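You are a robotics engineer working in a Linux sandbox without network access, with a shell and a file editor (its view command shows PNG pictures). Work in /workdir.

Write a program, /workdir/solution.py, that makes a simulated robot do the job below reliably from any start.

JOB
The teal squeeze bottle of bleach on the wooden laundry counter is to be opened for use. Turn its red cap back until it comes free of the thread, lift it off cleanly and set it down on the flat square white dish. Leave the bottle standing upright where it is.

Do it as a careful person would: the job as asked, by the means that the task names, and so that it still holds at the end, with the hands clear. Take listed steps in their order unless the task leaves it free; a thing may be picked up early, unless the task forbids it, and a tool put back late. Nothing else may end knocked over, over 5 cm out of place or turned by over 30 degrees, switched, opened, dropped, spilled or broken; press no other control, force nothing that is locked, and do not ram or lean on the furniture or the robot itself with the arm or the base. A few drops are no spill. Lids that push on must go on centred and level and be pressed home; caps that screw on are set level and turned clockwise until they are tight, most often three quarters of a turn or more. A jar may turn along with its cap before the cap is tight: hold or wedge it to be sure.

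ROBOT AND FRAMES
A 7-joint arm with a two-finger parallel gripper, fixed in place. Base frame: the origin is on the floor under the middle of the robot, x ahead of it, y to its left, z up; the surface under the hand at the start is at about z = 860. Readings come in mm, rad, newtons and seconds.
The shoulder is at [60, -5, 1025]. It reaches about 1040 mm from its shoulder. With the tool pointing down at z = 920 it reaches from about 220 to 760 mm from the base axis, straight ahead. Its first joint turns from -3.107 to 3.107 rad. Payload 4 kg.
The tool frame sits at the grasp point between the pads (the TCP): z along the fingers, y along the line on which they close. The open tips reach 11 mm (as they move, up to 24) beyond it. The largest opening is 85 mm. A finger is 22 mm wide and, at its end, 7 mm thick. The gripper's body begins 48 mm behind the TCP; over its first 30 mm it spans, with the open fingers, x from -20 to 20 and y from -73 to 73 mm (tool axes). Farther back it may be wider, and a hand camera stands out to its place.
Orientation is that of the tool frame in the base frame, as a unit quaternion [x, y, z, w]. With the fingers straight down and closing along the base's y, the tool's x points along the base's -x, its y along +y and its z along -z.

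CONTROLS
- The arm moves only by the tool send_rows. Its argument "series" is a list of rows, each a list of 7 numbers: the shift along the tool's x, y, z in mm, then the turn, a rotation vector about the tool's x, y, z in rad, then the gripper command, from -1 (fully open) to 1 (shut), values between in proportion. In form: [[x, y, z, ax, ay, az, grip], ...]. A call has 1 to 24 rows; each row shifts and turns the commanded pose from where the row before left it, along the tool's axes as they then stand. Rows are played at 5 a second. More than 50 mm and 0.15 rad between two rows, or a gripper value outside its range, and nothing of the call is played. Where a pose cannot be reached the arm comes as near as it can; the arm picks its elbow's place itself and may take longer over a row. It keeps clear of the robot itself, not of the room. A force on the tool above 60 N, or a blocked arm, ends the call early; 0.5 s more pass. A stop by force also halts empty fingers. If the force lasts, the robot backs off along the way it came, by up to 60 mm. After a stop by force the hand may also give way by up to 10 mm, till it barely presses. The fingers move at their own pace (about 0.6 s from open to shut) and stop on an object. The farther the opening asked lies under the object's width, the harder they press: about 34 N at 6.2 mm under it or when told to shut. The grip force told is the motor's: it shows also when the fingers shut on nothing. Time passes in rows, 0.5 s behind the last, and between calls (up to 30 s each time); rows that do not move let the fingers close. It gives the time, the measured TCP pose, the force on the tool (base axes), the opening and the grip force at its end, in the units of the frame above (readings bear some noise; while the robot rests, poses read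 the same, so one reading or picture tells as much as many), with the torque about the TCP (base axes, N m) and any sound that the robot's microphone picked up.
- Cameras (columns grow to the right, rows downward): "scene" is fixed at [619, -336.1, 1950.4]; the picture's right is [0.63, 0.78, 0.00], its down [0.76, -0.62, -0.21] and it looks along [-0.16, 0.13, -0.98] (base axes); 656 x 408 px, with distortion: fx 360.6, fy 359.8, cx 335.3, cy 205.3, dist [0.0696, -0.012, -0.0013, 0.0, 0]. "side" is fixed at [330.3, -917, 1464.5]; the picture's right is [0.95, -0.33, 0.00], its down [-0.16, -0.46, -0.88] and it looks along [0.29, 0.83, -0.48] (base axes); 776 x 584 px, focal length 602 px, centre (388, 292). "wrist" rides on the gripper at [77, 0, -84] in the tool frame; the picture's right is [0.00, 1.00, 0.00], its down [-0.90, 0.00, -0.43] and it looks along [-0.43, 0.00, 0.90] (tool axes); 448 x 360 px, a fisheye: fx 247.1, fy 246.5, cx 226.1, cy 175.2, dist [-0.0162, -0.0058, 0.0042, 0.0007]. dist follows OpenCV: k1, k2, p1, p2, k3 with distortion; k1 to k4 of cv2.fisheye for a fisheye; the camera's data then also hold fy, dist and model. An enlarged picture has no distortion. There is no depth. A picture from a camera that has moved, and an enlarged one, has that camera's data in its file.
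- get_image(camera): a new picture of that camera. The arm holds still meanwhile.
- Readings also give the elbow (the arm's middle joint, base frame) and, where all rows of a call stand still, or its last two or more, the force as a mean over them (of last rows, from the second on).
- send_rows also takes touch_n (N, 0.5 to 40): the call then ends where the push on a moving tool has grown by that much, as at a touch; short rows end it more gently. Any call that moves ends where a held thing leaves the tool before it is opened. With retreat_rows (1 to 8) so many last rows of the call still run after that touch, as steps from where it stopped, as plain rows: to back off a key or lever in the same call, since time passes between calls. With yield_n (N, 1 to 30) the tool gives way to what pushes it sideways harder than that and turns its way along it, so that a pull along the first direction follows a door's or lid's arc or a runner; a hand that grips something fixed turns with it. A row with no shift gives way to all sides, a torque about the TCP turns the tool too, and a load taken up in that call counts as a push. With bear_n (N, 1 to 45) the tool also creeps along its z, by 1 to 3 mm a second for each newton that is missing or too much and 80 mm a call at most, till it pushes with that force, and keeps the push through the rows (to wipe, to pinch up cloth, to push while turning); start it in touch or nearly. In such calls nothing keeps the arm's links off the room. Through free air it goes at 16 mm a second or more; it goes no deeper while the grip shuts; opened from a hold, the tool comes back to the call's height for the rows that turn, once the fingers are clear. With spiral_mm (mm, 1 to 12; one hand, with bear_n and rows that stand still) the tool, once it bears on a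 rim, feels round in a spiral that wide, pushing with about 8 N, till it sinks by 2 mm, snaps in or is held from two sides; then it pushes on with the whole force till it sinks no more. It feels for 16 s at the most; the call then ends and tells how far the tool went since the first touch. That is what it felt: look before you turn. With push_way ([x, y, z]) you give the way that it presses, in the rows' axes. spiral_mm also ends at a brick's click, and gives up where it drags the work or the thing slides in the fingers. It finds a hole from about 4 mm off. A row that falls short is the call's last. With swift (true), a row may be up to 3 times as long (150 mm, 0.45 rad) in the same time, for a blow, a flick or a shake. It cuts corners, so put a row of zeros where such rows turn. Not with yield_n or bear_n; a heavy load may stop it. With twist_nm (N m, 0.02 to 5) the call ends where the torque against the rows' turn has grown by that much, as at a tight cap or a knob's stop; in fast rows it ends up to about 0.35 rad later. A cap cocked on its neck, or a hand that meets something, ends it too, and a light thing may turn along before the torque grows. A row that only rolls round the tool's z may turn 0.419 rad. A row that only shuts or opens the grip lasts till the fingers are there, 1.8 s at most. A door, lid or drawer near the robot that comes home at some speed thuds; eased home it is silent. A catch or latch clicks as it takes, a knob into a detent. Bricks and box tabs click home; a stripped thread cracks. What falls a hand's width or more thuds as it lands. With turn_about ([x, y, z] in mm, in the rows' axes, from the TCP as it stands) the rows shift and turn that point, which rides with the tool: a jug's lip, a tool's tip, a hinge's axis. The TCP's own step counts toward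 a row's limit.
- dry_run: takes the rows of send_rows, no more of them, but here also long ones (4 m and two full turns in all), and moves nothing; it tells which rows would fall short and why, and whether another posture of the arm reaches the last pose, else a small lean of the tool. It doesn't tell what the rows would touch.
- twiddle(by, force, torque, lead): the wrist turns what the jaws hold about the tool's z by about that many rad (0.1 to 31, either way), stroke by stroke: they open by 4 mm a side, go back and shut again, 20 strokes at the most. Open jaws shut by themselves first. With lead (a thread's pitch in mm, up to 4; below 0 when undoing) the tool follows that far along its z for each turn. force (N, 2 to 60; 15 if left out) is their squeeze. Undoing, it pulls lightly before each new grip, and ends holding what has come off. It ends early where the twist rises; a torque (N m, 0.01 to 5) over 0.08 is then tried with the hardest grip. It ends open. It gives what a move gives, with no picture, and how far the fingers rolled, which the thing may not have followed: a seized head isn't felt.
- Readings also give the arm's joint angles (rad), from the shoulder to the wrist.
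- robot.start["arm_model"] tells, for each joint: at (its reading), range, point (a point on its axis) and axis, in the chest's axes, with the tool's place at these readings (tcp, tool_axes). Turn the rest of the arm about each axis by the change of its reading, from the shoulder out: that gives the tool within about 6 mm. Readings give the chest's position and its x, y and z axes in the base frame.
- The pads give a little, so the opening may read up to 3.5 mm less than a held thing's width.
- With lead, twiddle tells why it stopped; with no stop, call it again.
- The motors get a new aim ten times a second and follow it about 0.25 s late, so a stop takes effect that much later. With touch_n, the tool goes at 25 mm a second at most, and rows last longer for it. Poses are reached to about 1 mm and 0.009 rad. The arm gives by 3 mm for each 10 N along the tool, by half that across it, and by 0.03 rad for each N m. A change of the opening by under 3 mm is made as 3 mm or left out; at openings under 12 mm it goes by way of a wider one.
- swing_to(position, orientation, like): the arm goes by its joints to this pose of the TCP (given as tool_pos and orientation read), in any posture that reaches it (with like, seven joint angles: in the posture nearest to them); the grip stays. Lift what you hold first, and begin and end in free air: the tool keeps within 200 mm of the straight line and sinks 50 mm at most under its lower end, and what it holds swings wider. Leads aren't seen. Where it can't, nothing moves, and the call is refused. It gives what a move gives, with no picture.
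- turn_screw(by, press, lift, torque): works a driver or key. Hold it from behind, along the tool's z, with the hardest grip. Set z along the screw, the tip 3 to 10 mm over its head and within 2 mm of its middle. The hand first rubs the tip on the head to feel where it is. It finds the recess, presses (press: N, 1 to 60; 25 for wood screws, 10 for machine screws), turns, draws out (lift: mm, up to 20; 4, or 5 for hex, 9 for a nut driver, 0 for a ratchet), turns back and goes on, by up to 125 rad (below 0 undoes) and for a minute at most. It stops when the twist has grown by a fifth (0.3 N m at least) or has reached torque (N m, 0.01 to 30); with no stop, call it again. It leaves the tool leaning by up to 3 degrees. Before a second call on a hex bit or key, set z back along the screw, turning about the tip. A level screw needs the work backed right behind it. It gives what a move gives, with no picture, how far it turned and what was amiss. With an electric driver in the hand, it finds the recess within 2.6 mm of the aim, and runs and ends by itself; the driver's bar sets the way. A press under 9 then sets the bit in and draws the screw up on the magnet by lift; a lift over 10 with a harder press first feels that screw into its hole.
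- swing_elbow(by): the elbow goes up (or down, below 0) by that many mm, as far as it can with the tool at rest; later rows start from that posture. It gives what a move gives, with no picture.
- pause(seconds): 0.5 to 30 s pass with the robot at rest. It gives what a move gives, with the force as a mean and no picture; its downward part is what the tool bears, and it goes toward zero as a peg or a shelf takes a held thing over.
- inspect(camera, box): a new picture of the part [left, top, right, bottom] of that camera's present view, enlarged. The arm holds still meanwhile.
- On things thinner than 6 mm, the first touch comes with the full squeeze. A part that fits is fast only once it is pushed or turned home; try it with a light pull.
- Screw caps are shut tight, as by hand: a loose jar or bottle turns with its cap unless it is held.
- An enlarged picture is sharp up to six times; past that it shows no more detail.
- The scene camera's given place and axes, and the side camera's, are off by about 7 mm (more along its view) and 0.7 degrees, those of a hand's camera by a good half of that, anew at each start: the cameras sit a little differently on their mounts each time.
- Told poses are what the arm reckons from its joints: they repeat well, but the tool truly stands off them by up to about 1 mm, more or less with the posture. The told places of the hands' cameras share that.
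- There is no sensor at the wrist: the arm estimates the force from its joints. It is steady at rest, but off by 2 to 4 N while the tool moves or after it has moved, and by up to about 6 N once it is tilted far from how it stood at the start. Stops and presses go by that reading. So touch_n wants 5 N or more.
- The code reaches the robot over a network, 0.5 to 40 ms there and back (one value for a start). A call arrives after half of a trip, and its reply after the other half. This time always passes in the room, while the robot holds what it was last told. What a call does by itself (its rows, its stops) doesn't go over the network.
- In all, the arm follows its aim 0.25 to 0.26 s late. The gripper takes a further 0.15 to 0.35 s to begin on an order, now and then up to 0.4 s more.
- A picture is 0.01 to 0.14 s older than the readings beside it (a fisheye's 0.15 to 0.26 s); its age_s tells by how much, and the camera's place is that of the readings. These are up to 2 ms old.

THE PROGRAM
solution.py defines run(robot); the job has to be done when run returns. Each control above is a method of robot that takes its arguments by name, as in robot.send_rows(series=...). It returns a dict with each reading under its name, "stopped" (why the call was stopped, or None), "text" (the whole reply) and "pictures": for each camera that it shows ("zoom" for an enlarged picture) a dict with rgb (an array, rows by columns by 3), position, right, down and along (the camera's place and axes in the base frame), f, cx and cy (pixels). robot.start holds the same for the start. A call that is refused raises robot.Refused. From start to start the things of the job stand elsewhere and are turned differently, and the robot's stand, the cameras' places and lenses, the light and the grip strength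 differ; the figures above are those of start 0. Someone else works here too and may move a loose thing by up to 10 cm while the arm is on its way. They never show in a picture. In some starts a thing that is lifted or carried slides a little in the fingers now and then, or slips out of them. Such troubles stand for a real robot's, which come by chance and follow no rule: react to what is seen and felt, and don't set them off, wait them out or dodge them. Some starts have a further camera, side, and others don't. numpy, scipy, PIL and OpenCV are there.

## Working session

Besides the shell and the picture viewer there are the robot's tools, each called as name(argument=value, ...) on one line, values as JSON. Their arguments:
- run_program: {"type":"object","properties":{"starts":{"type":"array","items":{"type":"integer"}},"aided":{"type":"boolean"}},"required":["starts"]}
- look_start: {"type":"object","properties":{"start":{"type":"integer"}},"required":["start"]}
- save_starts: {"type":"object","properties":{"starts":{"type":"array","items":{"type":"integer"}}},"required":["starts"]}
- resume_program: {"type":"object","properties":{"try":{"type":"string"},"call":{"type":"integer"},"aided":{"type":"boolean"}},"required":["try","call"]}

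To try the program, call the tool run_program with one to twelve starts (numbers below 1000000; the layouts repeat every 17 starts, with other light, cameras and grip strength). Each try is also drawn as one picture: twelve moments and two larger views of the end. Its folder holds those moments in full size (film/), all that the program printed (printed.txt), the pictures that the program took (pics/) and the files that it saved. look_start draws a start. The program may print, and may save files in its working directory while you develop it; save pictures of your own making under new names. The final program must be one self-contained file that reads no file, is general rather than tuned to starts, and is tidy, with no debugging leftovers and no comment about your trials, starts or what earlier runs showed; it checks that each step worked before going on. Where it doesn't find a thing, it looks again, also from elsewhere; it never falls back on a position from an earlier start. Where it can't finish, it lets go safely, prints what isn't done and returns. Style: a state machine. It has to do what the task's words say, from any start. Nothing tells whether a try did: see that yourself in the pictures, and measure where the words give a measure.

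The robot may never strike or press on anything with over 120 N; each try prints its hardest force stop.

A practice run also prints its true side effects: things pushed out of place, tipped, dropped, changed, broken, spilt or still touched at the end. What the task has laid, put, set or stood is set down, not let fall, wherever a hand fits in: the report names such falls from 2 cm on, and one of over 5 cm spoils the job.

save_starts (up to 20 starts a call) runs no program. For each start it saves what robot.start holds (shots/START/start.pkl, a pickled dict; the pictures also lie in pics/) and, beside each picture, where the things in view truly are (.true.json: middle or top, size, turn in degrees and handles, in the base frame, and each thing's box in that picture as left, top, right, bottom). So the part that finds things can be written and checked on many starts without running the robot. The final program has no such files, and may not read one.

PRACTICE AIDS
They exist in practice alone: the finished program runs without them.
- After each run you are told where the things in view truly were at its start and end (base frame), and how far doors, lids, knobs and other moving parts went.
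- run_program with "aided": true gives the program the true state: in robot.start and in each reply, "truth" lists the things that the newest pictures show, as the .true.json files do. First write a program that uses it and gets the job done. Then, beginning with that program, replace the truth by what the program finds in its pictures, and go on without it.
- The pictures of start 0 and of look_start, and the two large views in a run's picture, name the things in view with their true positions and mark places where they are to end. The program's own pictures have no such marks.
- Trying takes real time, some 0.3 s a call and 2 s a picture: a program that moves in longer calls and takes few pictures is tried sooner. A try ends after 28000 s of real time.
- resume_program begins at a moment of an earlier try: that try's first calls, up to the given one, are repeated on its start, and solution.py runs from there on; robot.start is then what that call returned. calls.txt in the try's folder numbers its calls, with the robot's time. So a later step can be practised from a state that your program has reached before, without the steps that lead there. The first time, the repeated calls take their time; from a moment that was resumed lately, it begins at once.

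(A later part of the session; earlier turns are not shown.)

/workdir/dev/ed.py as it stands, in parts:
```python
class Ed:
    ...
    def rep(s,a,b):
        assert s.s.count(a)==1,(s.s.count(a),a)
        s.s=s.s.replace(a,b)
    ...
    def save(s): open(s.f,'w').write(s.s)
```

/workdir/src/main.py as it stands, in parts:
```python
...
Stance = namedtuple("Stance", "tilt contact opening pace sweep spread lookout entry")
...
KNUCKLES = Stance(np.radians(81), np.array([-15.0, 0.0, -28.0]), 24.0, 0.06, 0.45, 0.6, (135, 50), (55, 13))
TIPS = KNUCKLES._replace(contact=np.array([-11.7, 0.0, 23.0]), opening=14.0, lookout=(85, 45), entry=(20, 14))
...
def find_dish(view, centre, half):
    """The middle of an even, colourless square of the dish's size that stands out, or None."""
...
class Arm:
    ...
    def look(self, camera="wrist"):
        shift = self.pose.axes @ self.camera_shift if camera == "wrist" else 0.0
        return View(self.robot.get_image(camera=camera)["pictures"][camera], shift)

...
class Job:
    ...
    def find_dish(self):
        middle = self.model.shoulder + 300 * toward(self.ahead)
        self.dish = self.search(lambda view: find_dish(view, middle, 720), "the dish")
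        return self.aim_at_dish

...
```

```bash
cd /workdir && wc -l src/main.py && sed -n 1,520p src/main.py
```

```text
936 src/main.py
"""Open the bleach bottle: unscrew its red cap and set it down on the white dish.

One arm cannot hold the bottle, so it pins it instead: the hand lies on top of the cap, presses
the bottle onto the counter and turns the cap by friction. The freed cap is then pinched, lifted
straight off and set down by touch. Lengths are in mm, angles in rad and forces in N.
"""
from collections import Counter, namedtuple
from itertools import product

import cv2
import numpy as np
from scipy.spatial.transform import Rotation

UP = np.array([0.0, 0.0, 1.0])
COUNTER_Z = 860.0
CAP_WIDTH, CAP_HEIGHT = 36.0, 28.0
CAP_TOP_Z = COUNTER_Z + 266.0
# Cross-sections, each a height and two half widths: from the cap's middle, from the bottle's foot.
CAP_RINGS = ((-14, 17.7, 17.7), (12.5, 17.7, 17.7), (14, 16.2, 16.2))
BOTTLE_RINGS = ((0, 43, 34), (120, 43, 34), (156, 43, 34), (169, 41.5, 33), (200, 29, 22.5), (228, 14, 14))
BOTTLE_WEIGHT = 6.5
DISH_HALF, DISH_RIM_Z = 55.0, COUNTER_Z + 7.0

WIDE_OPEN = 85.0
PINCH_POINT = np.array([0.0, 0.0, 8.0])  # on the pads, in the tool frame
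HARD_PRESS, LIGHT_PRESS = 55.0, 20.0
HARD_STROKE = 0.45
THREAD_TURN = 1.25 * 2 * np.pi
HOVER, TRIAL_LIFT = 4.0, 14.0

Pose = namedtuple("Pose", "position axes")
Spot = namedtuple("Spot", "ray size teal")

# How the hand lies on the cap: its tilt from the vertical, the point that touches (tool frame),
# its opening, its turn for each row, how far it may sweep and look to either side, and the
# (back, up) offsets of the poses from which it surveys the bottle and from which it comes in.
Stance = namedtuple("Stance", "tilt contact opening pace sweep spread lookout entry")
PALM = Stance(0.0, np.array([0.0, 0.0, -48.0]), WIDE_OPEN, 0.1, 2.2, 1.0, (0, 115), (0, 65))
KNUCKLES = Stance(np.radians(81), np.array([-15.0, 0.0, -28.0]), 24.0, 0.06, 0.45, 0.6, (135, 50), (55, 13))
TIPS = KNUCKLES._replace(contact=np.array([-11.7, 0.0, 23.0]), opening=14.0, lookout=(85, 45), entry=(20, 14))


class Unfinished(Exception):
    """The job cannot be carried further."""


class Hindered(Exception):
    """The arm did not get where it was sent."""


class Slipped(Exception):
    """The cap has left the fingers."""


# ---------------------------------------------------------------------------------- geometry

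def turn(vector):
    return Rotation.from_rotvec(vector).as_matrix()


def turn_vector(matrix):
    return Rotation.from_matrix(matrix).as_rotvec()


def toward(heading):
    return np.array([np.cos(heading), np.sin(heading), 0.0])


def at_height(point, z):
    return np.array([point[0], point[1], z])


def apart(a, b):
    """The level distance between two points."""
    return float(np.hypot(a[0] - b[0], a[1] - b[1]))


def hand_axes(heading, tilt):
    """Fingers tilted from straight down toward the heading, with the camera on the upper side."""
    z = np.sin(tilt) * toward(heading) - np.cos(tilt) * UP
    y = toward(heading - np.pi / 2)
    return np.column_stack([np.cross(y, z), y, z])


def moved(pose, shift):
    return Pose(pose.position + shift, pose.axes)


def misses(pose, goal, tolerance):
    return (np.linalg.norm(goal.position - pose.position) > tolerance
            or np.linalg.norm(turn_vector(goal.axes @ pose.axes.T)) > tolerance / 120)


def solid(rings, roundness=1.0):
    """Points on a solid's cross-sections; a roundness under 1 makes them squarer than ellipses."""
    circle = np.array([toward(angle) for angle in np.radians(np.arange(0, 360, 4))])
    section = np.sign(circle) * np.abs(circle) ** roundness
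    return np.vstack([section * [a, b, 0] + height * UP for height, a, b in rings])


CAP, BOTTLE = solid(CAP_RINGS), solid(BOTTLE_RINGS, 0.75)


# ------------------------------------------------------------------------------------ vision

class View:
    """A picture with its camera's geometry."""

    def __init__(self, picture, shift=0.0):
        self.rgb = cv2.GaussianBlur(np.asarray(picture["rgb"], np.float32), (0, 0), 0.8)
        self.eye = np.array(picture["position"], float) + shift
        self.axes = np.array([picture[key] for key in ("right", "down", "along")], float)
        self.focal = np.array([picture["f"], picture.get("fy", picture["f"])], float)
        self.centre = np.array([picture["cx"], picture["cy"]], float)
        self.fisheye = picture.get("model") == "fisheye"
        self.dist = np.array(picture.get("dist", np.zeros(5)), float)
        r, g, b = cv2.split(self.rgb)
        self.redness, self.tealness, self.blueness = r - g, (g + b) / 2 - r, np.log((b + 8) / (r + 8))
        self.red = np.minimum(r - np.maximum(g, b), r - 2 * g + b) > 0.33 * (r + 15)
        self.teal = np.minimum(g, b) - r > 0.35 * (np.maximum(g, b) + 10)

    def project(self, points):
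        """Pixels of base-frame points; those far out of view land outside the picture."""
        local = (np.atleast_2d(points) - self.eye) @ self.axes.T
        flat = local[:, :2] / np.maximum(local[:, 2:], 1e-6)
        radius = np.linalg.norm(flat, axis=1, keepdims=True) + 1e-9
        if self.fisheye:
            angle = np.arctan(radius)
            flat = flat * angle / radius * np.polyval([*self.dist[::-1], 1], angle ** 2)
        else:
            k1, k2, p1, p2, k3 = self.dist
            skew = np.array([p2, p1])
            gain = np.polyval([k3, k2, k1, 1], radius ** 2) + 2 * (flat @ skew)[:, None]
            flat = np.where(radius < 1.5, flat * gain + skew * radius ** 2, 9.0)
        return flat * self.focal + self.centre

    def rays(self, pixels):
        matrix = np.array([[self.focal[0], 0, self.centre[0]], [0, self.focal[1], self.centre[1]], [0, 0, 1]])
        lens = cv2.fisheye if self.fisheye else cv2
        flat = lens.undistortPoints(np.array(pixels, float).reshape(-1, 1, 2), matrix, self.dist)[:, 0]
        rays = np.column_stack([flat, np.ones(len(flat))]) @ self.axes
        return rays / np.linalg.norm(rays, axis=1, keepdims=True)

    def meet(self, ray, z):
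        """Where a ray of this camera crosses a height."""
        return self.eye + ray * (z - self.eye[2]) / min(ray[2], -1e-6)

    def sample(self, image, points):
        """An image's values at a grid of base-frame points, zero out of view."""
        pixels = self.project(points.reshape(-1, 3)).reshape(*points.shape[:2], 2)
        return cv2.remap(image.astype(np.float32), pixels.astype(np.float32), None, cv2.INTER_LINEAR)


def level_grid(centre, half, cell, z):
    steps = np.arange(-(half // cell), half // cell + 1) * cell
    x, y = np.meshgrid(centre[0] + steps, centre[1] + steps)
    return np.dstack([x, y, np.full(x.shape, z)])


def red_spots(view):
    """Compact red patches, the largest first: middle ray, angular size and share of teal around."""
    spots = []
    for contour in cv2.findContours(view.red.astype(np.uint8), cv2.RETR_EXTERNAL, cv2.CHAIN_APPROX_NONE)[0]:
        hull = cv2.convexHull(contour)
        if cv2.contourArea(contour) < 20 or cv2.contourArea(hull) < 1.3 * cv2.minEnclosingCircle(hull)[1] ** 2:
            continue
        outline = view.rays(hull)
        frame = np.linalg.svd(outline)[2]
        frame *= np.sign(frame[0] @ outline[0])
        local = outline @ frame.T
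        moments = cv2.moments((local[:, 1:] / local[:, :1]).astype(np.float32))
        ray = np.array([moments["m00"], moments["m10"], moments["m01"]]) @ frame
        patch = cv2.fillConvexPoly(np.zeros(view.red.shape, np.uint8), hull, 1)
        reach = int(np.sqrt(patch.sum())) | 1
        around = cv2.dilate(patch, np.ones((reach, reach), np.uint8)) > patch
        spots.append(Spot(ray / np.linalg.norm(ray), np.sqrt(moments["m00"]), view.teal[around].mean()))
    return sorted(spots, key=lambda spot: -spot.size)


def cap_sized(view, spot, middle):
    return 0.68 < spot.size * np.linalg.norm(middle - view.eye) / CAP_WIDTH < 1.25


def find_cap(view, *heights, on_bottle=False):
    """The middle of a red thing that has the cap's size at one of these heights, or None."""
    for spot in red_spots(view):
        for z in heights:
            middle = view.meet(spot.ray, z)
            if cap_sized(view, spot, middle) and (spot.teal > 0.04 or not on_bottle):
                return middle
    return None


def cross_sight_cap(first, second):
    """The middle of a red thing of the cap's size where the rays of two views cross, or None."""
    for a, b in product(red_spots(first), red_spots(second)):
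        reach = np.linalg.lstsq(np.column_stack([a.ray, -b.ray]), second.eye - first.eye, rcond=None)[0]
        middle = first.eye + reach[0] * a.ray
        miss = np.linalg.norm(second.eye + reach[1] * b.ray - middle)
        if reach[0] > 0 and miss < 10 and cap_sized(first, a, middle):
            return middle
    return None


def outline_gaps(view, image, points, reach, heights=(-np.inf, np.inf)):
    """Along a convex solid's outline: the outward normals, and how many pixels out the image falls."""
    pixels = view.project(points)
    hull = cv2.convexHull(pixels.astype(np.float32), returnPoints=False)[:, 0]
    corners = np.column_stack([pixels, points[:, 2]])[np.r_[hull, hull[0]]]
    run_length = np.r_[0, np.cumsum(np.linalg.norm(np.diff(corners[:, :2], axis=0), axis=1))]
    stations = np.linspace(0, run_length[-1], 150, endpoint=False)
    x, y, z = (np.interp(stations, run_length, column) for column in corners.T)
    normals = np.column_stack([np.roll(y, -1) - np.roll(y, 1), np.roll(x, 1) - np.roll(x, -1)])
    normals /= np.linalg.norm(normals, axis=1, keepdims=True)
    steps = np.linspace(-reach, reach, 8 * reach + 1)
    probes = np.column_stack([x, y])[:, None] + steps[:, None] * normals[:, None]
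    profiles = cv2.remap(image, probes.astype(np.float32), None, cv2.INTER_CUBIC)
    gaps = steps[4:-4][(profiles[:, :-8] - profiles[:, 8:]).argmax(axis=1)]
    return np.column_stack([normals, gaps])[(z > heights[0]) & (z < heights[1])]


def fit_outline(gaps):
    """The shift in pixels that, with some swelling, closes an outline's gaps, and the misfit left."""
    terms, weights = np.column_stack([gaps[:, :2], np.ones(len(gaps))]), np.ones(len(gaps))
    for _ in range(10):
        fit = np.linalg.lstsq(terms * weights[:, None], gaps[:, 2] * weights, rcond=None)[0]
        weights = 1 / np.hypot(1, (terms @ fit - gaps[:, 2]) / 0.7)
    return fit[:2], -np.log(weights).mean()


def fit_cap(view, middle, shape=CAP):
    """The cap's middle by its edges, which glare does not shift, and the misfit of this shape."""
    for reach in (7, 4):
        shift, misfit = fit_outline(outline_gaps(view, view.redness, middle + shape, reach))
        middle = view.meet(view.rays(view.project(middle) + shift)[0], middle[2])
    return middle, misfit


def lying_axis(view, middle):
    """The heading of the cap's axis if it lies on its side, or None if it stands."""
    shapes = {heading: CAP @ turn(np.pi / 2 * toward(heading + np.pi / 2)).T
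              for heading in np.radians(np.arange(0, 180, 15))}
    shapes[None] = CAP
    return min(shapes, key=lambda heading: fit_cap(view, middle, shapes[heading])[1])


def bottle_yaw(sights):
    """The heading of the oval bottle's long axis, from its shoulders' outline in several views."""
    def misfit(yaw):
        shape = BOTTLE @ turn(yaw * UP).T
        return fit_outline(np.vstack([
            outline_gaps(view, view.tealness, at_height(middle, COUNTER_Z) + shape, 5, COUNTER_Z + np.r_[130, 205])
            for view, middle in sights]))[1]
    return min(np.radians(np.arange(0, 180, 2)), key=misfit)


def standing_bottle(view, place):
    """The place if teal shoulders show there at the height of a standing bottle's, or None."""
    return place if view.sample(view.teal, level_grid(place, 24, 4, COUNTER_Z + 180)).mean() > 0.3 else None


def find_dish(view, centre, half):
    """The middle of an even, colourless square of the dish's size that stands out, or None."""
    cell = 3.0
    grid = level_grid(centre, half, cell, DISH_RIM_Z)
    colour = np.log(view.sample(view.rgb, grid) + 8)
    usable = cv2.erode((view.sample(~view.red, grid) > 0.99).astype(np.float32), np.ones((5, 5), np.uint8))
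    tint = colour[..., 2] - colour[..., 0]
    white = 0.5 * colour[..., 2] - np.abs(tint - 0.1)
    kernel = level_grid((0, 0), 90, cell, 0)

    def mean(image, region, unseen):
        weights = (region / region.sum()).astype(np.float32)
        share = cv2.filter2D(usable, -1, weights)
        return np.where(share > 0.4, cv2.filter2D(image * usable, -1, weights) / np.maximum(share, 0.4), unseen)

    score = np.full(tint.shape, -np.inf)
    for angle in np.radians(np.arange(0, 90, 7.5)):
        steps = []
        for side, end in np.ndindex(4, 2):
            out = kernel @ toward(angle + side * np.pi / 2) - DISH_HALF
            along = kernel @ toward(angle + (side + 2 * end + 1) * np.pi / 2)
            strip = (along >= 0) & (along < DISH_HALF - 10)
            step = (mean(white, strip & (out > -13) & (out < -2), np.nan)
                    - mean(white, strip & (out > 2) & (out < 11), np.nan))
            steps.append(np.nan_to_num(step))
        score = np.maximum(score, np.sort(steps, axis=0)[:4].mean(axis=0))
    floor = np.linalg.norm(kernel, axis=2) < DISH_HALF - 9
    level = mean(tint, floor, 1.0)
    spread = np.sqrt(np.maximum(mean(tint ** 2, floor, 1.0) - level ** 2, 0))
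    score -= 2 * spread + 2 * np.maximum(np.abs(level) - 0.3, 0)
    return grid.reshape(-1, 3)[score.argmax()] if score.max() > 0.2 else None


def clutter(view, place, heading):
    """How much stands beside a place on one side; blue and teal things, the tall ones, weigh most."""
    out, across = np.meshgrid(np.arange(60, 165, 5), np.arange(-70, 71, 5))
    points = place + out[..., None] * toward(heading) + across[..., None] * toward(heading + np.pi / 2)
    return float(np.clip(view.sample(view.blueness, points) + 0.2, 0, 1).mean())


def bare_wood(view, place):
    """The share of a hand's room round a place that has the counter's colour."""
    return float(np.mean(view.sample(view.blueness, level_grid(place, 70, 5, COUNTER_Z)) < -0.35))


# --------------------------------------------------------------------------------------- arm

class Kinematics:
    """The arm's reach, and how it gives under load."""

    JOINT_STIFFNESS = 900.0  # N m per rad
    GIVE_ACROSS, GIVE_ALONG, GIVE_TURN = 0.15, 0.3, 0.03
    LEAST_ELBOW_BEND = 0.37

    def __init__(self, start):
        model, chest = start["arm_model"], np.array(start["chest axes"], float)
        self.rest = np.array(model["at"], float)
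        self.limits = np.array(model["range"], float) + [0.02, -0.02]
        self.limits[3, 0] = self.LEAST_ELBOW_BEND
        self.points = np.array(model["point"]) @ chest + start["chest position"]
        self.hinges = np.array(model["axis"]) @ chest
        self.tool = Pose(np.array(model["tcp"]) @ chest + start["chest position"],
                         turn(turn_vector((np.array(model["tool_axes"]) @ chest).T)))
        self.shoulder = at_height(self.points[0], self.points[1][2])

    def forward(self, joints):
        """The tool's pose and Jacobian (metres and rad)."""
        axes, shift, points, hinges = np.eye(3), np.zeros(3), [], []
        for point, hinge, swivel in zip(self.points, self.hinges, turn(self.hinges * (joints - self.rest)[:, None])):
            points.append(axes @ point + shift)
            hinges.append(axes @ hinge)
            shift, axes = shift + axes @ (point - swivel @ point), axes @ swivel
        pose = Pose(axes @ self.tool.position + shift, axes @ self.tool.axes)
        return pose, np.hstack([np.cross(hinges, pose.position - points) / 1000, hinges]).T

    def solve(self, pose, joints):
        """Joint angles for a pose, near the given ones."""
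        for _ in range(40):
            now, jacobian = self.forward(joints)
            error = np.r_[(pose.position - now.position) / 1000, turn_vector(pose.axes @ now.axes.T)]
            if np.linalg.norm(error) < 1e-3:
                break
            step = jacobian.T @ np.linalg.solve(jacobian @ jacobian.T + 1e-4 * np.eye(6), error)
            joints = np.clip(joints + step / max(1, np.abs(step).max() / 0.3), *self.limits.T)
        return joints

    def heading(self, point):
        return float(np.arctan2(point[1] - self.shoulder[1], point[0] - self.shoulder[0]))

    def posture(self, pose):
        """Joint angles with the elbow up and the wrist's rolls in mid range."""
        return self.solve(pose, np.array([self.heading(pose.position), 0.4, 0, 1.5, 0, 0.5, 0]))

    def reaches(self, pose):
        return not misses(self.forward(self.posture(pose))[0], pose, 1.2)

    def drawn_in(self, pose):
        """The pose, moved toward the shoulder as far as needed to be within reach."""
        inward = -toward(self.heading(pose.position))
        nearer = (moved(pose, distance * inward) for distance in range(0, 300, 10))
        return next(filter(self.reaches, nearer), pose)

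    def least_tilt(self, point):
        """The steepest hand that reaches a point."""
        for tilt in np.radians(np.arange(0, 66, 5)):
            if self.reaches(Pose(point, hand_axes(self.heading(point), tilt))):
                return tilt
        raise Unfinished("a place that the hand has to get to is out of reach")

    def loaded(self, pose, joints, contact, force, torque=0.0):
        """The pose to command so that the tool stays at `pose` while it presses down and twists."""
        push, along = -force * UP, pose.axes[:, 2]
        moment = np.cross(pose.axes @ contact / 1000, push) + torque * UP
        jacobian = self.forward(self.solve(pose, joints))[1]
        sag = jacobian @ jacobian.T @ np.r_[push, moment] / self.JOINT_STIFFNESS
        give = self.GIVE_ACROSS * push + (self.GIVE_ALONG - self.GIVE_ACROSS) * (push @ along) * along
        return Pose(pose.position + 1000 * sag[:3] + give, turn(sag[3:] + self.GIVE_TURN * moment) @ pose.axes)


class Arm:
    """Moves by base-frame poses; keeps the commanded pose (aim) and the last readings."""

    def __init__(self, robot):
        self.robot = robot
        self.model = Kinematics(robot.start)
        self.opening = WIDE_OPEN
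        self.holding = False
        self.camera_shift = np.zeros(3)  # corrects the wrist camera's given place, in tool axes
        self.read(robot.start)
        self.aim = self.pose

    def read(self, reply):
        self.pose = Pose(np.array(reply["tool_pos"], float), Rotation.from_quat(reply["orientation"]).as_matrix())
        self.joints = np.array(reply["joint angles"], float)
        self.support = reply["ft_force"][2]
        self.width = reply["width"]
        if reply["stopped"]:
            self.aim = self.pose
        if self.holding and not self.cap_wide():
            self.holding, self.aim = False, self.pose
            raise Slipped
        return not reply["stopped"]

    def play(self, poses, **options):
        """Play one row for each pose. False if the arm was stopped."""
        rows = []
        for pose in poses:
            shift = self.aim.axes.T @ (pose.position - self.aim.position)
            twist = turn_vector(self.aim.axes.T @ pose.axes)
            rows.append([*shift.tolist(), *twist.tolist(), 1 - 2 * self.opening / WIDE_OPEN])
            self.aim = pose
        return all(self.read(self.robot.send_rows(series=rows[first:first + 24], **options))
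                   for first in range(0, len(rows), 24))

    def move(self, *goals, step=20.0, twist=0.12, rest=0, **options):
        """Go through the goals in straight lines, then rest for some rows."""
        poses, last = [], self.aim
        for goal in goals:
            shift, spin = goal.position - last.position, turn_vector(goal.axes @ last.axes.T)
            count = int(max(np.linalg.norm(shift) / step, np.linalg.norm(spin) / twist)) + 1
            poses += [Pose(last.position + part * shift, turn(part * spin) @ last.axes)
                      for part in np.arange(1, count + 1) / count]
            last = goal
        return self.play(poses + [last] * rest, **options)

    def travel(self, *goals, **options):
        """Move through free air and come to rest. True if the tool stands at the last goal."""
        self.aim = self.pose
        if not self.move(*goals, rest=2, **options):
            return False
        if misses(self.pose, goals[-1], 1.2):
            self.aim = self.pose
            self.move(goals[-1], rest=2, **options)
        return not misses(self.pose, goals[-1], 4.0)

    def swing(self, pose, joints=None, splits=2):
        """Go by the joints into a good posture; if that strays too far, by way of the middle."""
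        joints = self.model.posture(pose) if joints is None else joints
        try:
            self.read(self.robot.swing_to(position=pose.position.tolist(), like=joints.tolist(),
                                          orientation=Rotation.from_matrix(pose.axes).as_quat().tolist()))
        except self.robot.Refused:
            halfway = (self.joints + joints) / 2
            middle = self.model.forward(halfway)[0]
            middle = moved(middle, max(pose.position[2] - middle.position[2], 0) * UP)
            return (splits > 0 and self.swing(middle, self.model.solve(middle, halfway), splits - 1)
                    and self.swing(pose, joints, splits - 1))
        self.aim = self.pose
        return not misses(self.pose, pose, 8.0)

    def set_opening(self, opening):
        if opening != self.opening:
            self.opening, self.holding = opening, False
            self.play([self.aim] * 3)

    def cap_wide(self):
        return CAP_HEIGHT - 6 < self.width < CAP_WIDTH + 12

    def grip(self):
        self.set_opening(0.0)
        self.holding = self.cap_wide()
        return self.holding

    def look(self, camera="wrist"):
        shift = self.pose.axes @ self.camera_shift if camera == "wrist" else 0.0
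        return View(self.robot.get_image(camera=camera)["pictures"][camera], shift)

    def correct_camera(self, view, seen, true):
        """Learn from a point that the wrist camera has just shown off its true place."""
        ray = (seen - view.eye) / np.linalg.norm(seen - view.eye)
        self.camera_shift += self.pose.axes.T @ np.cross(ray, np.cross(true - seen, ray))


# --------------------------------------------------------------------------------------- job

class Job:
    """The state machine: each state is a method that returns the next one, or None at the end."""

    MOST_VISITS = 8          # of any state but measure_bottle, which stands between the others
    CLEAR_Z = CAP_TOP_Z + 110  # from here the hand may swing over everything on the counter

    def __init__(self, robot):
        self.robot = robot
        self.arm = Arm(robot)
        self.model = self.arm.model
        self.ahead = self.model.heading(self.arm.pose.position)
        self.fixed_cameras = [name for name in ("scene", "side") if name in robot.start["pictures"]]
        self.to_do = "unscrewing the cap, lifting it off and setting it on the dish"
        self.top = None          # the middle of the cap's top while it is on the bottle
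        self.near = None         # whether an upright hand reaches over the cap
        self.place = None        # the bottle's place and yaw as last measured
        self.yaw = None
        self.bottle_turn = 0.0   # how far the hand has turned the bottle along
        self.loosened = False
        self.turn_left = THREAD_TURN
        self.lifted = False
        self.idle_support = 0.0  # the upward force that is read with a free hand
        self.hard_press = HARD_PRESS
        self.pinch = None        # the pose in which the cap was last taken, and its tilt
        self.pinch_tilt = None
        self.dish = None
        self.loose_cap = None
        self.overview = None     # the last view from above of the dish or the loose cap
        self.side_step = 80.0    # between the two viewpoints over a loose cap
        self.bad_headings = []   # those at which the hand did not get down

    def run(self):
        state, visits = self.find_bottle, Counter()
        try:
            while state:
                visits[state] += state != self.measure_bottle
                if visits[state] > self.MOST_VISITS:
                    raise Unfinished(f"the step '{state.__name__}' keeps failing")
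                try:
                    state = state()
                except Slipped:
                    state = self.find_loose_cap
                except Hindered:
                    state = self.start_over
```

```bash
cd /workdir && sed -n 520,1200p src/main.py; cat dev/hooks.py dev/ed.py dev/build.sh dev/lg.sh dev/slide.py
```

```text
                    state = self.start_over
            print("Done: the cap lies on the dish and the bottle stands open in its place.")
        except (Unfinished, self.robot.Refused) as reason:
            self.let_go()
            print(f"Not done: {self.to_do} ({reason}).")

    # ---- states

    def find_bottle(self):
        middle = self.search(lambda view: find_cap(view, CAP_TOP_Z - CAP_HEIGHT / 2, on_bottle=True),
                             "the capped bottle")
        self.top = at_height(middle, CAP_TOP_Z if self.top is None else self.top[2])
        upright = hand_axes(self.model.heading(self.top), 0.0)
        self.near = self.model.reaches(Pose(self.top - upright @ PALM.contact + PALM.entry[1] * UP, upright))
        self.swing_over(self.on_cap(0.0, self.stance.lookout[0] + 60, self.stance.lookout[1]))
        return self.measure_bottle

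    def measure_bottle(self):
        """Check the last strokes: the cap has turned on its thread if the bottle has not turned."""
        sights = self.survey()
        if not sights:
            return self.find_bottle
        yaw = bottle_yaw(sights)
        if self.place is None or apart(self.place, self.top) > 15:
            self.loosened = False
        else:
            along = (yaw - self.yaw + np.pi / 2) % np.pi - np.pi / 2
            self.bottle_turn += along
            self.loosened &= abs(along) < 0.65 * HARD_STROKE
        self.place, self.yaw = self.top, yaw
        if abs(self.bottle_turn) > np.radians(20):
            return self.turn_bottle_back
        if not self.loosened:
            return self.loosen
        return self.unscrew if self.turn_left > 0.1 else self.pinch_cap

    def loosen(self):
        """Break the cap loose under a hard press, then try whether a light one is enough."""
        if self.land():
            turned = self.bear_on(-HARD_STROKE) and self.hard_stroke(-HARD_STROKE) and self.hard_stroke(0.0)
            if turned:
                self.ease_off(HARD_STROKE)
                turned = self.turn_lightly(HARD_STROKE) > 0
            self.leave_cap()
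            self.loosened = turned
        return self.measure_bottle

    def turn_bottle_back(self):
        """Under a light press the bottle follows its cap, once that is snug."""
        self.loosened, self.turn_left = False, THREAD_TURN
        if self.land():
            self.turn_lightly(-self.bottle_turn)
            self.leave_cap()
        return self.measure_bottle

    def unscrew(self):
        if self.land():
            self.turn_left -= self.turn_lightly(self.turn_left)
            self.leave_cap()
        return self.measure_bottle

    def pinch_cap(self):
        self.pinch_tilt = self.model.least_tilt(self.top + 55 * UP)
        heading = self.model.heading(self.top)
        self.pinch = self.pinch_pose(self.top, heading)
        if not self.near:
            self.swing_over(moved(self.pinch, -110 * toward(heading)))
        self.arm.set_opening(60.0)
        self.go(moved(self.pinch, 45 * UP))
        view, middle = self.sight_cap()
        if middle is None or apart(middle, self.top) > 14:
            return self.find_bottle
        self.arm.correct_camera(view, middle, at_height(self.top, middle[2]))
        return self.lift_cap if self.take_cap() else self.find_bottle

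    def lift_cap(self):
        """Pull a little first: a cap that is still on its thread brings the bottle's weight along."""
        self.arm.move(moved(self.pinch, TRIAL_LIFT * UP), step=3, rest=3)
        if self.idle_support - self.arm.support > 0.62 * BOTTLE_WEIGHT:
            self.arm.move(self.pinch, step=2, rest=1)
            self.release()
            self.loosened, self.turn_left = False, THREAD_TURN
            return self.find_bottle
        self.lifted, self.to_do = True, "setting the cap on the dish"
        self.arm.move(moved(self.pinch, 45 * UP), step=5)
        return self.find_dish

    def find_dish(self):
        middle = self.model.shoulder + 300 * toward(self.ahead)
        self.dish = self.search(lambda view: find_dish(view, middle, 720), "the dish")
        return self.aim_at_dish

    def aim_at_dish(self):
        self.overview = self.look_down(self.dish)
        dish = find_dish(self.overview, self.dish, 240)
        if dish is None:
            self.stand_aside()
            return self.find_dish
        shift, self.dish = apart(dish, self.dish), dish
        return self.set_down if shift < 40 else self.aim_at_dish

    def set_down(self):
        heading = self.clearest_heading(self.dish)
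        over = self.pinch_pose(self.dish + CAP_HEIGHT * UP, heading)
        self.come_down(moved(over, -110 * over.axes[:, 2]), heading)
        dish = find_dish(self.arm.look(), self.dish, 120)
        if dish is None or apart(dish, self.dish) > 25:
            return self.aim_at_dish
        rest = self.pinch_pose(at_height(dish, COUNTER_Z + CAP_HEIGHT), heading)
        self.come_down(moved(rest, 25 * UP), heading)
        if not self.lower(rest):
            return self.aim_at_dish
        self.release()
        return self.verify

    def verify(self):
        view = self.look_down(self.dish)
        dish, cap = find_dish(view, self.dish, 240), find_cap(view, DISH_RIM_Z + 11)
        if cap is None or apart(cap, self.dish if dish is None else dish) > DISH_HALF - CAP_WIDTH / 2 - 4:
            return self.find_loose_cap
        self.to_do = "making sure that the bottle still stands"
        self.search(lambda view: standing_bottle(view, self.place), "the bottle in its place")
        return None

    def find_loose_cap(self):
        """Look for a cap that has left the fingers, and measure its place from two viewpoints."""
        heights = COUNTER_Z + np.array([16, 100, 180, 250])
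        rough = self.search(lambda view: find_cap(view, *heights), "the cap")
        side = self.look_down(rough, aside=self.side_step)
        self.overview = self.look_down(rough)
        self.loose_cap = cross_sight_cap(self.overview, side)
        if self.loose_cap is None:
            self.side_step *= -1
            return self.find_loose_cap
        if self.loose_cap[2] < COUNTER_Z - 40:
            raise Unfinished("the cap has fallen off the counter")
        if self.loose_cap[2] > CAP_TOP_Z - 50 and not self.lifted:
            return self.find_bottle
        self.lifted, self.to_do = True, "setting the cap on the dish"
        return self.pick_up_cap

    def pick_up_cap(self):
        middle = self.loose_cap
        if middle[2] < COUNTER_Z + 38:
            middle = at_height(middle, COUNTER_Z + 16)
        self.pinch_tilt = self.model.least_tilt(middle + 110 * UP)
        heading = self.clearest_heading(middle, lying_axis(self.overview, middle))
        self.arm.set_opening(66.0)
        self.come_down(self.pinch_pose(middle + 75 * UP, heading), heading)
        seen = find_cap(self.arm.look(), middle[2])
        if seen is None or apart(seen, middle) > 30:
            return self.find_loose_cap
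        self.pinch = self.pinch_pose(seen + 13 * UP, heading)
        self.go(moved(self.pinch, 45 * UP), touch_n=12)
        if not self.take_cap():
            self.bad_headings.append(heading)
            return self.find_loose_cap
        self.rise()
        return self.find_dish

    def start_over(self):
        self.rise()
        if self.arm.holding:
            return self.find_dish
        return self.find_loose_cap if self.lifted else self.find_bottle

    # ---- looking

    def search(self, finder, name):
        """Look with the fixed cameras; failing that, again with all cameras from several places."""
        for offset in (None, 0.0, -0.7, 0.7):
            cameras = self.fixed_cameras
            if offset is not None:
                heading = self.ahead + offset
                lookout = at_height(self.model.shoulder + 450 * toward(heading), self.CLEAR_Z + 60)
                self.swing_over(Pose(lookout, hand_axes(heading, np.radians(35))))
                self.arm.move(rest=2)
                cameras = cameras + ["wrist"]
            for camera in cameras:
                found = finder(self.arm.look(camera))
                if found is not None and apart(found, self.model.shoulder) < 1050:
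                    return found
        raise Unfinished(f"{name} is not to be seen")

    def sight_cap(self):
        """A view from the wrist, and the middle of the cap on the bottle in it, or None."""
        view = self.arm.look()
        middle = find_cap(view, self.top[2] - CAP_HEIGHT / 2, on_bottle=True)
        return view, None if middle is None else fit_cap(view, middle)[0]

    def survey(self):
        """Measure the cap's place from three sides. Gives the sights, or None if it isn't there.

        The camera's own error turns with the hand, which tells it apart from the cap's place.
        """
        self.arm.set_opening(WIDE_OPEN)
        yaws = np.array([1, 0, -1]) * self.stance.spread
        for _ in range(4):
            sights = []
            for yaw in yaws:
                self.go(self.lookout(yaw))
                view, middle = self.sight_cap()
                if middle is None or apart(middle, self.top) > 70:
                    return None
                sights.append((view, middle))
            seen = np.array([complex(*middle[:2]) for _, middle in sights])
            terms = np.column_stack([np.ones(3), np.exp(1j * yaws)])
            fit = np.linalg.lstsq(terms, seen, rcond=None)[0]
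            if np.abs(terms @ fit - seen).max() > 1.5:
                self.top = at_height(middle, self.top[2])
                continue
            before, self.top = self.top, np.array([fit[0].real, fit[0].imag, self.top[2]])
            if apart(before, self.top) < 12:
                self.arm.correct_camera(view, middle, at_height(self.top, middle[2]))
                return sights
        return None

    def look_down(self, place, aside=0.0):
        """A view from the wrist, with the fingers pointing at a place from above."""
        heading, distance = self.model.heading(place), apart(place, self.model.shoulder) - 30
        out = np.clip(distance, 290, 500)
        point = self.model.shoulder + out * toward(heading) + aside * toward(heading + np.pi / 2)
        self.rise(CAP_TOP_Z + 45)
        self.go(Pose(at_height(point, CAP_TOP_Z + 60), hand_axes(heading, np.arctan2(max(distance - out, 0), 320))))
        return self.arm.look()

    def clearest_heading(self, place, axis=None):
        """The hand's heading at a place that keeps its overhanging side off the things nearby."""
        radial, tilted = self.model.heading(place), self.pinch_tilt > np.radians(12)
        offsets = (0.9, 1.3, 0.45, 0.0) if tilted else (2.4, 2.0, 1.6, 1.2, 0.8, 0.4, 0.0)
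        headings = [radial + sign * offset for offset in offsets for sign in (-1, 1)]

        def risk(heading):
            overhang = heading + np.pi * tilted
            return (round(clutter(self.overview, place, overhang), 2)
                    + max(1 - apart(place + 100 * toward(overhang), self.place) / 130, 0)
                    + sum(abs(heading - bad) < 0.5 for bad in self.bad_headings)
                    + (0 if axis is None else 0.3 * abs(np.sin(heading - axis)))
                    + 9 * (not self.model.reaches(self.pinch_pose(place + 110 * UP, heading))))
        return min(headings, key=risk)

    # ---- moving about

    def go(self, *goals, **options):
        if not self.arm.travel(*goals, **options):
            raise Hindered

    def rise(self, z=CLEAR_Z):
        """Get up to a height, drawing in toward the robot where the wall may be near."""
        now = self.arm.pose
        if now.position[2] < z - 5:
            back = np.clip(apart(now.position, self.model.shoulder) - 600, 0, 70)
            goal = at_height(now.position - back * toward(self.model.heading(now.position)), z)
            self.arm.travel(self.model.drawn_in(Pose(goal, now.axes)))

    def swing_over(self, pose):
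        self.rise()
        if not self.arm.swing(self.model.drawn_in(moved(pose, max(self.CLEAR_Z - pose.position[2], 0) * UP))):
            raise Hindered

    def stand_aside(self):
        heading = self.model.heading(self.dish)
        heading += 0.7 if heading < self.ahead else -0.7
        self.swing_over(Pose(self.model.shoulder + 380 * toward(heading), hand_axes(heading, 0.0)))

    def come_down(self, pose, heading):
        """Get over a pose at the present height and sink to it, ready to stop at a touch."""
        over = self.model.drawn_in(Pose(at_height(pose.position, self.arm.pose.position[2]), pose.axes))
        if not (self.arm.travel(over) and self.arm.travel(pose, touch_n=12)):
            self.bad_headings.append(heading)
            raise Hindered

    # ---- pressing and turning

    @property
    def stance(self):
        """Farther out the knuckles bear the hard press; then the tips do, which keep off the wall."""
        return PALM if self.near else TIPS if self.loosened else KNUCKLES

    def on_cap(self, yaw, back=0.0, up=0.0):
        """The pose in which the hand lies on the cap, or one that is offset from it."""
        heading = self.model.heading(self.top) + yaw
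        axes = hand_axes(heading, self.stance.tilt)
        return Pose(self.top - axes @ self.stance.contact - back * toward(heading) + up * UP, axes)

    def lookout(self, yaw):
        """The pose from which the bottle is surveyed; nearer to it if the arm's reach asks so."""
        for offset in np.linspace(self.stance.lookout, self.stance.entry, 9):
            if self.model.reaches(self.on_cap(0.0, *1.1 * offset)):
                break
        return self.on_cap(yaw, *offset)

    def pressing(self, yaw, force, torque=0.0):
        return self.model.loaded(self.on_cap(yaw), self.arm.joints, self.stance.contact, force, torque)

    def contact_height(self):
        return (self.arm.pose.position + self.arm.pose.axes @ self.stance.contact)[2]

    def land(self):
        """Take a last look, feel for the cap's top and hover over it. False if it isn't there."""
        self.go(self.on_cap(0.0, *self.stance.entry))
        middle = self.sight_cap()[1]
        if middle is None or apart(middle, self.top) > 8:
            self.go(self.lookout(0.0))
            return False
        self.arm.set_opening(self.stance.opening)
        felt = self.arm.travel(self.on_cap(0.0, up=HOVER), step=5, touch_n=10)
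        self.idle_support = self.arm.support
        felt = felt and not self.arm.move(self.on_cap(0.0, up=-14), step=2, touch_n=7)
        if felt and abs(self.contact_height() - self.top[2]) < 5:
            self.top = at_height(self.top, self.contact_height())
            self.go(self.on_cap(0.0, up=HOVER))
            return True
        self.go(moved(self.arm.pose, 6 * UP), self.on_cap(0.0, *self.stance.entry), self.lookout(0.0), step=10)
        return False

    def leave_cap(self):
        self.arm.travel(moved(self.arm.pose, max(self.top[2] + HOVER - self.contact_height(), 0) * UP))
        self.hover_to(0.0)
        self.go(self.on_cap(0.0, *self.stance.entry), self.lookout(0.0), step=12)

    def hover_to(self, yaw):
        """Swing the hand round the cap's axis, just clear of its top."""
        now = turn_vector(self.arm.pose.axes @ self.on_cap(0.0).axes.T)[2]
        yaws = np.linspace(now, yaw, 2 + int(abs(yaw - now) / 0.13))
        return self.arm.move(*(self.on_cap(part, up=HOVER) for part in yaws), twist=0.14)

    def bear_on(self, yaw):
        """Press lightly on the cap; True if it is felt to bear the hand."""
        return (self.hover_to(yaw)
                and self.arm.move(self.on_cap(yaw), self.pressing(yaw, LIGHT_PRESS), step=6, rest=1)
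                and self.arm.support - self.idle_support > LIGHT_PRESS / 2)

    def ease_off(self, yaw):
        self.arm.move(self.on_cap(yaw), self.on_cap(yaw, up=HOVER), step=8)

    def hard_stroke(self, start):
        """Press hard, turn and ease off again, all in one call: the arm gives too far to rest so."""
        force, end = self.hard_press - max(self.idle_support - 1, 0), start + HARD_STROKE
        poses = [self.pressing(start, part * force) for part in (0.6, 0.8, 0.92, 0.98, 1, 1)]
        poses += [self.pressing(yaw, force, 0.4) for yaw in [*np.linspace(start, end, 13), end]]
        poses += [self.pressing(end, load) for load in (0.75 * force, 0.5 * force, LIGHT_PRESS, LIGHT_PRESS)]
        if self.arm.play(poses):
            return True
        self.hard_press -= 2.5
        return False

    def light_stroke(self, start, end):
        """Turn the cap under a light press, following it up its thread."""
        yaws = np.linspace(start, end, 2 + int(abs(end - start) / self.stance.pace))
        if not (self.bear_on(start) and self.arm.play([self.pressing(yaw, LIGHT_PRESS) for yaw in yaws[1:]])):
            return False
        if abs(self.contact_height() - self.top[2]) > 5:
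            return False
        self.top = at_height(self.top, self.contact_height())
        self.ease_off(end)
        return True

    def turn_lightly(self, angle):
        """Turn the cap stroke by stroke; gives the angle done."""
        count = int(np.ceil(abs(angle) / (2 * self.stance.sweep)))
        for done in range(count):
            if not self.light_stroke(-angle / count / 2, angle / count / 2):
                return angle * done / count
        return angle

    # ---- holding

    def pinch_pose(self, top, heading):
        """The pads on the sides of a standing cap, their tips just short of its lower edge."""
        axes = hand_axes(heading, self.pinch_tilt)
        return Pose(at_height(top - axes @ PINCH_POINT, top[2] - 1.5), axes)

    def take_cap(self):
        """Come down to the pinch pose and shut the fingers. True if they hold the cap."""
        if self.arm.travel(self.pinch, step=5, touch_n=10):
            self.arm.move(moved(self.pinch, TRIAL_LIFT * UP), step=3, rest=3)
            self.idle_support = self.arm.support
            self.arm.move(self.pinch, step=4, rest=1)
            if self.arm.grip():
                return True
        self.release()
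        return False

    def lower(self, rest):
        """Lower the cap gently to a pose. True if it has met something there."""
        for _ in range(3):
            touched = not self.arm.move(moved(rest, -14 * UP), step=1.7, touch_n=6)
            if self.arm.pose.position[2] < rest.position[2] + 14:
                break
        return touched

    def release(self):
        self.arm.set_opening(max(self.arm.opening, 56.0))
        self.arm.move(moved(self.arm.aim, 45 * UP), step=8)

    def let_go(self):
        """Set a cap that is still held down on the counter, and get the hand clear."""
        try:
            if self.arm.holding:
                inward = self.model.heading(self.place) + np.pi
                spots = [at_height(self.place + reach * toward(inward + offset), COUNTER_Z)
                         for reach in (170, 250) for offset in np.linspace(-1.5, 1.5, 9)]
                self.overview = self.look_down(spots[4])
                spot = max(spots, key=lambda spot: bare_wood(self.overview, spot))
                heading = self.clearest_heading(spot)
                rest = self.pinch_pose(spot + CAP_HEIGHT * UP, heading)
                self.come_down(moved(rest, 25 * UP), heading)
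                if self.lower(rest):
                    self.release()
            self.rise()
        except (Hindered, Slipped, self.robot.Refused):
            print("The hand could not be brought clear.")


def run(robot):
    Job(robot).run()


# ======== dev hooks
import pickle as _pk
np.set_printoptions(precision=1,suppress=True,linewidth=200)
class _Spy:
    def __init__(s,r): s.r=r; s.start=r.start; s.Refused=r.Refused; s.T={}; s.n=0; s.pics=[]; s.f=open('log.txt','w'); s.take(r.start); s.b0=dict(s.T)
    def take(s,o):
        for t in (o.get('truth') or []):
            if isinstance(t,dict): s.T[t['name']]=t
    def tr(s):
        b,l,d=(s.T.get(k) for k in('thick bleach bottle','lid','tablet dish')); o=''
        if b: o+=f" B={b['centre'][0]:.0f},{b['centre'][1]:.0f},{b['centre'][2]:.0f} y{b['yaw']:.0f} t{b['tilt']}"
        if b and l: o+=f" L={l['centre'][0]:.0f},{l['centre'][1]:.0f},{l['centre'][2]:.0f} rel{(l['yaw']-b['yaw']+5)%360-5:.0f} t{l['tilt']}"
        if d: o+=f" D={d['centre'][0]:.0f},{d['centre'][1]:.0f}"
        return o
    def log(s,*a): print(*a,file=s.f,flush=True)
    def __getattr__(s,k):
        def f(**kw):
            o=getattr(s.r,k)(**kw); s.n+=1; s.take(o)
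            if 'tool_pos' in o: s.log(s.n,k[:5],len(kw.get('series',[])),f"t={o['t']}",np.array(o['tool_pos']),'F',np.array(o['ft_force']),f"w={o['width']}/{o['finger_force']}",'q',np.array(o['joint angles']),s.tr(),o['stopped'] or '')
            else:
                s.log(s.n,k,kw.get('camera'),s.tr())
                if 'pictures' in o: s.pics.append((s.n,s.state,kw.get('camera'),list(o['pictures'].values())[0],dict(s.T)))
            return o
        return f
def run(robot):
    spy=_Spy(robot); job=Job(spy); seq=[]
    def wrap(n):
        g=getattr(job,n)
        def f():
            spy.state=n; spy.log('==',n); seq.append(n); r=g()
            spy.log('   ->',n,'top',job.top,'yaw',None if job.yaw is None else round(np.degrees(job.yaw)),'turn',round(np.degrees(job.bottle_turn)),'cam',job.arm.camera_shift,'loose',job.loose_cap,'dish',job.dish,'idle',job.idle_support,spy.tr()); return r
        f.__name__=n; setattr(job,n,f)
    names=list(Job.__dict__); 
    for n in names[names.index('find_bottle'):names.index('search')]: wrap(n)
    try: job.run()
    finally:
        print(' '.join(seq)); _pk.dump(spy.pics,open('pics.pkl','wb'))
class Ed:
    def __init__(s,f='/workdir/src/main.py'): s.f=f;s.s=open(f).read()
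    def rep(s,a,b):
        assert s.s.count(a)==1,(s.s.count(a),a)
        s.s=s.s.replace(a,b)
    def span(s,a,b,new):
        assert s.s.count(a)==1,(s.s.count(a),a)
        i=s.s.index(a);j=s.s.index(b,i);s.s=s.s[:i]+new+s.s[j:]
    def save(s): open(s.f,'w').write(s.s)
#!/bin/bash
cd /workdir && cat src/main.py dev/hooks.py > solution.py && python -c "import solution"
#!/bin/bash
# usage: lg.sh run from to [q]
f=/workdir/runs/$1/log.txt
if [ -n "$4" ]; then sed -n "$2,$3p" $f | sed -e 's/ D=[-0-9,]*//' -e 's/  */ /g' | cut -c1-330; else
sed -n "$2,$3p" $f | sed -e 's/ q \[[^]]*\]//' -e 's/ D=[-0-9,]*//' -e 's/  */ /g' | cut -c1-230; fi
import glob,re,sys,numpy as np
for f in sorted(sum([glob.glob(f'/workdir/runs/{a}*/log.txt') for a in sys.argv[1:]],[])):
    on=False;d=[];lift=None;prev=None;fz=[]
    for l in open(f):
        if l.startswith('== lift_cap'): on=True;lift=1
        m=re.match(r'(\d+) send_ \d+ t=\S+ \[([^\]]*)\] F \[([^\]]*)\] w=([\d.]+)/([\d.]+).* L=(\S+) rel\S+ t(\S+)',l)
        if not m: continue
        fz.append(float(m[3].split()[2]))
        if lift==1: lift=f'lift dF={fz[-1]-fz[-4]:.1f}'
        if on and float(m[4])<45: d.append(f"{np.linalg.norm(np.array(m[2].split(),float)-np.array(m[6].split(','),float)):.0f}/{m[7]}");g=m[4]+'/'+m[5]
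    if d: print(f.split('/')[-2],lift,g,' '.join(d[:int(__import__("os").environ.get("N",8))]))
```

```bash
cd /workdir/dev && cp ../src/main.py main_v2.py && grep -n "TIPS\|PADS\|BORDER" ../src/main.py; python - <<'E'
from ed import Ed
e=Ed()
if 'TIPS' in e.s:
    e.rep('TIPS = KNUCKLES._replace(contact=np.array([-11.7, 0.0, 23.0]), opening=14.0, lookout=(85, 45), entry=(20, 14))',
      'PADS = Stance(np.radians(90), np.array([-11.7, 0.0, 4.0]), 14.0, 0.06, 0.45, 0.6, (85, 60), (35, 14))')
    e.rep('PALM if self.near else TIPS if','PALM if self.near else PADS if')
    e.rep('then the tips do','then the pads do')
    e.rep('THREAD_TURN = 1.25 * 2 * np.pi','THREAD_TURN = 0.9 * 2 * np.pi')
    e.rep('''        share = cv2.filter2D(usable, -1, weights)
        return np.where(share > 0.4, cv2.filter2D(image * usable, -1, weights) / np.maximum(share, 0.4), unseen)
''','''        share, total = (cv2.filter2D(part, -1, weights, borderType=cv2.BORDER_CONSTANT)
                        for part in (usable, image * usable))
        return np.where(share > 0.4, total / np.maximum(share, 0.4), unseen)
''')
    e.rep('find_dish(self.arm.look(), self.dish, 120)','find_dish(self.arm.look(), self.dish, 180)')
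    e.save()
E
./build.sh; ls /workdir/dev; ls /workdir/runs | tail -12
```

```text
40:TIPS = KNUCKLES._replace(contact=np.array([-11.7, 0.0, 23.0]), opening=14.0, lookout=(85, 45), entry=(20, 14))
797:        return PALM if self.near else TIPS if self.loosened else KNUCKLES
a1.py
base.py
build.sh
common.py
e1.py
e10.py
e11.py
e12.py
e13.py
e14.py
e15.py
e16.py
e17.py
e18.py
e19.py
e2.py
e20.py
e3.py
e4.py
e5.py
e6.py
e7.py
e8.py
e9.py
ed.py
fit.py
hooks.py
lg.sh
main_v1.py
main_v2.py
mkset.py
pr.sh
show.py
slide.py
t1.py
t2.py
t3.py
t4.py
t5.py
t6.py
v1.py
031_start20
031_start21
031_start22
031_start24
031_start25
031_start27
031_start28
032_start19
032_start24
032_start34
032_start35
032_start37
```

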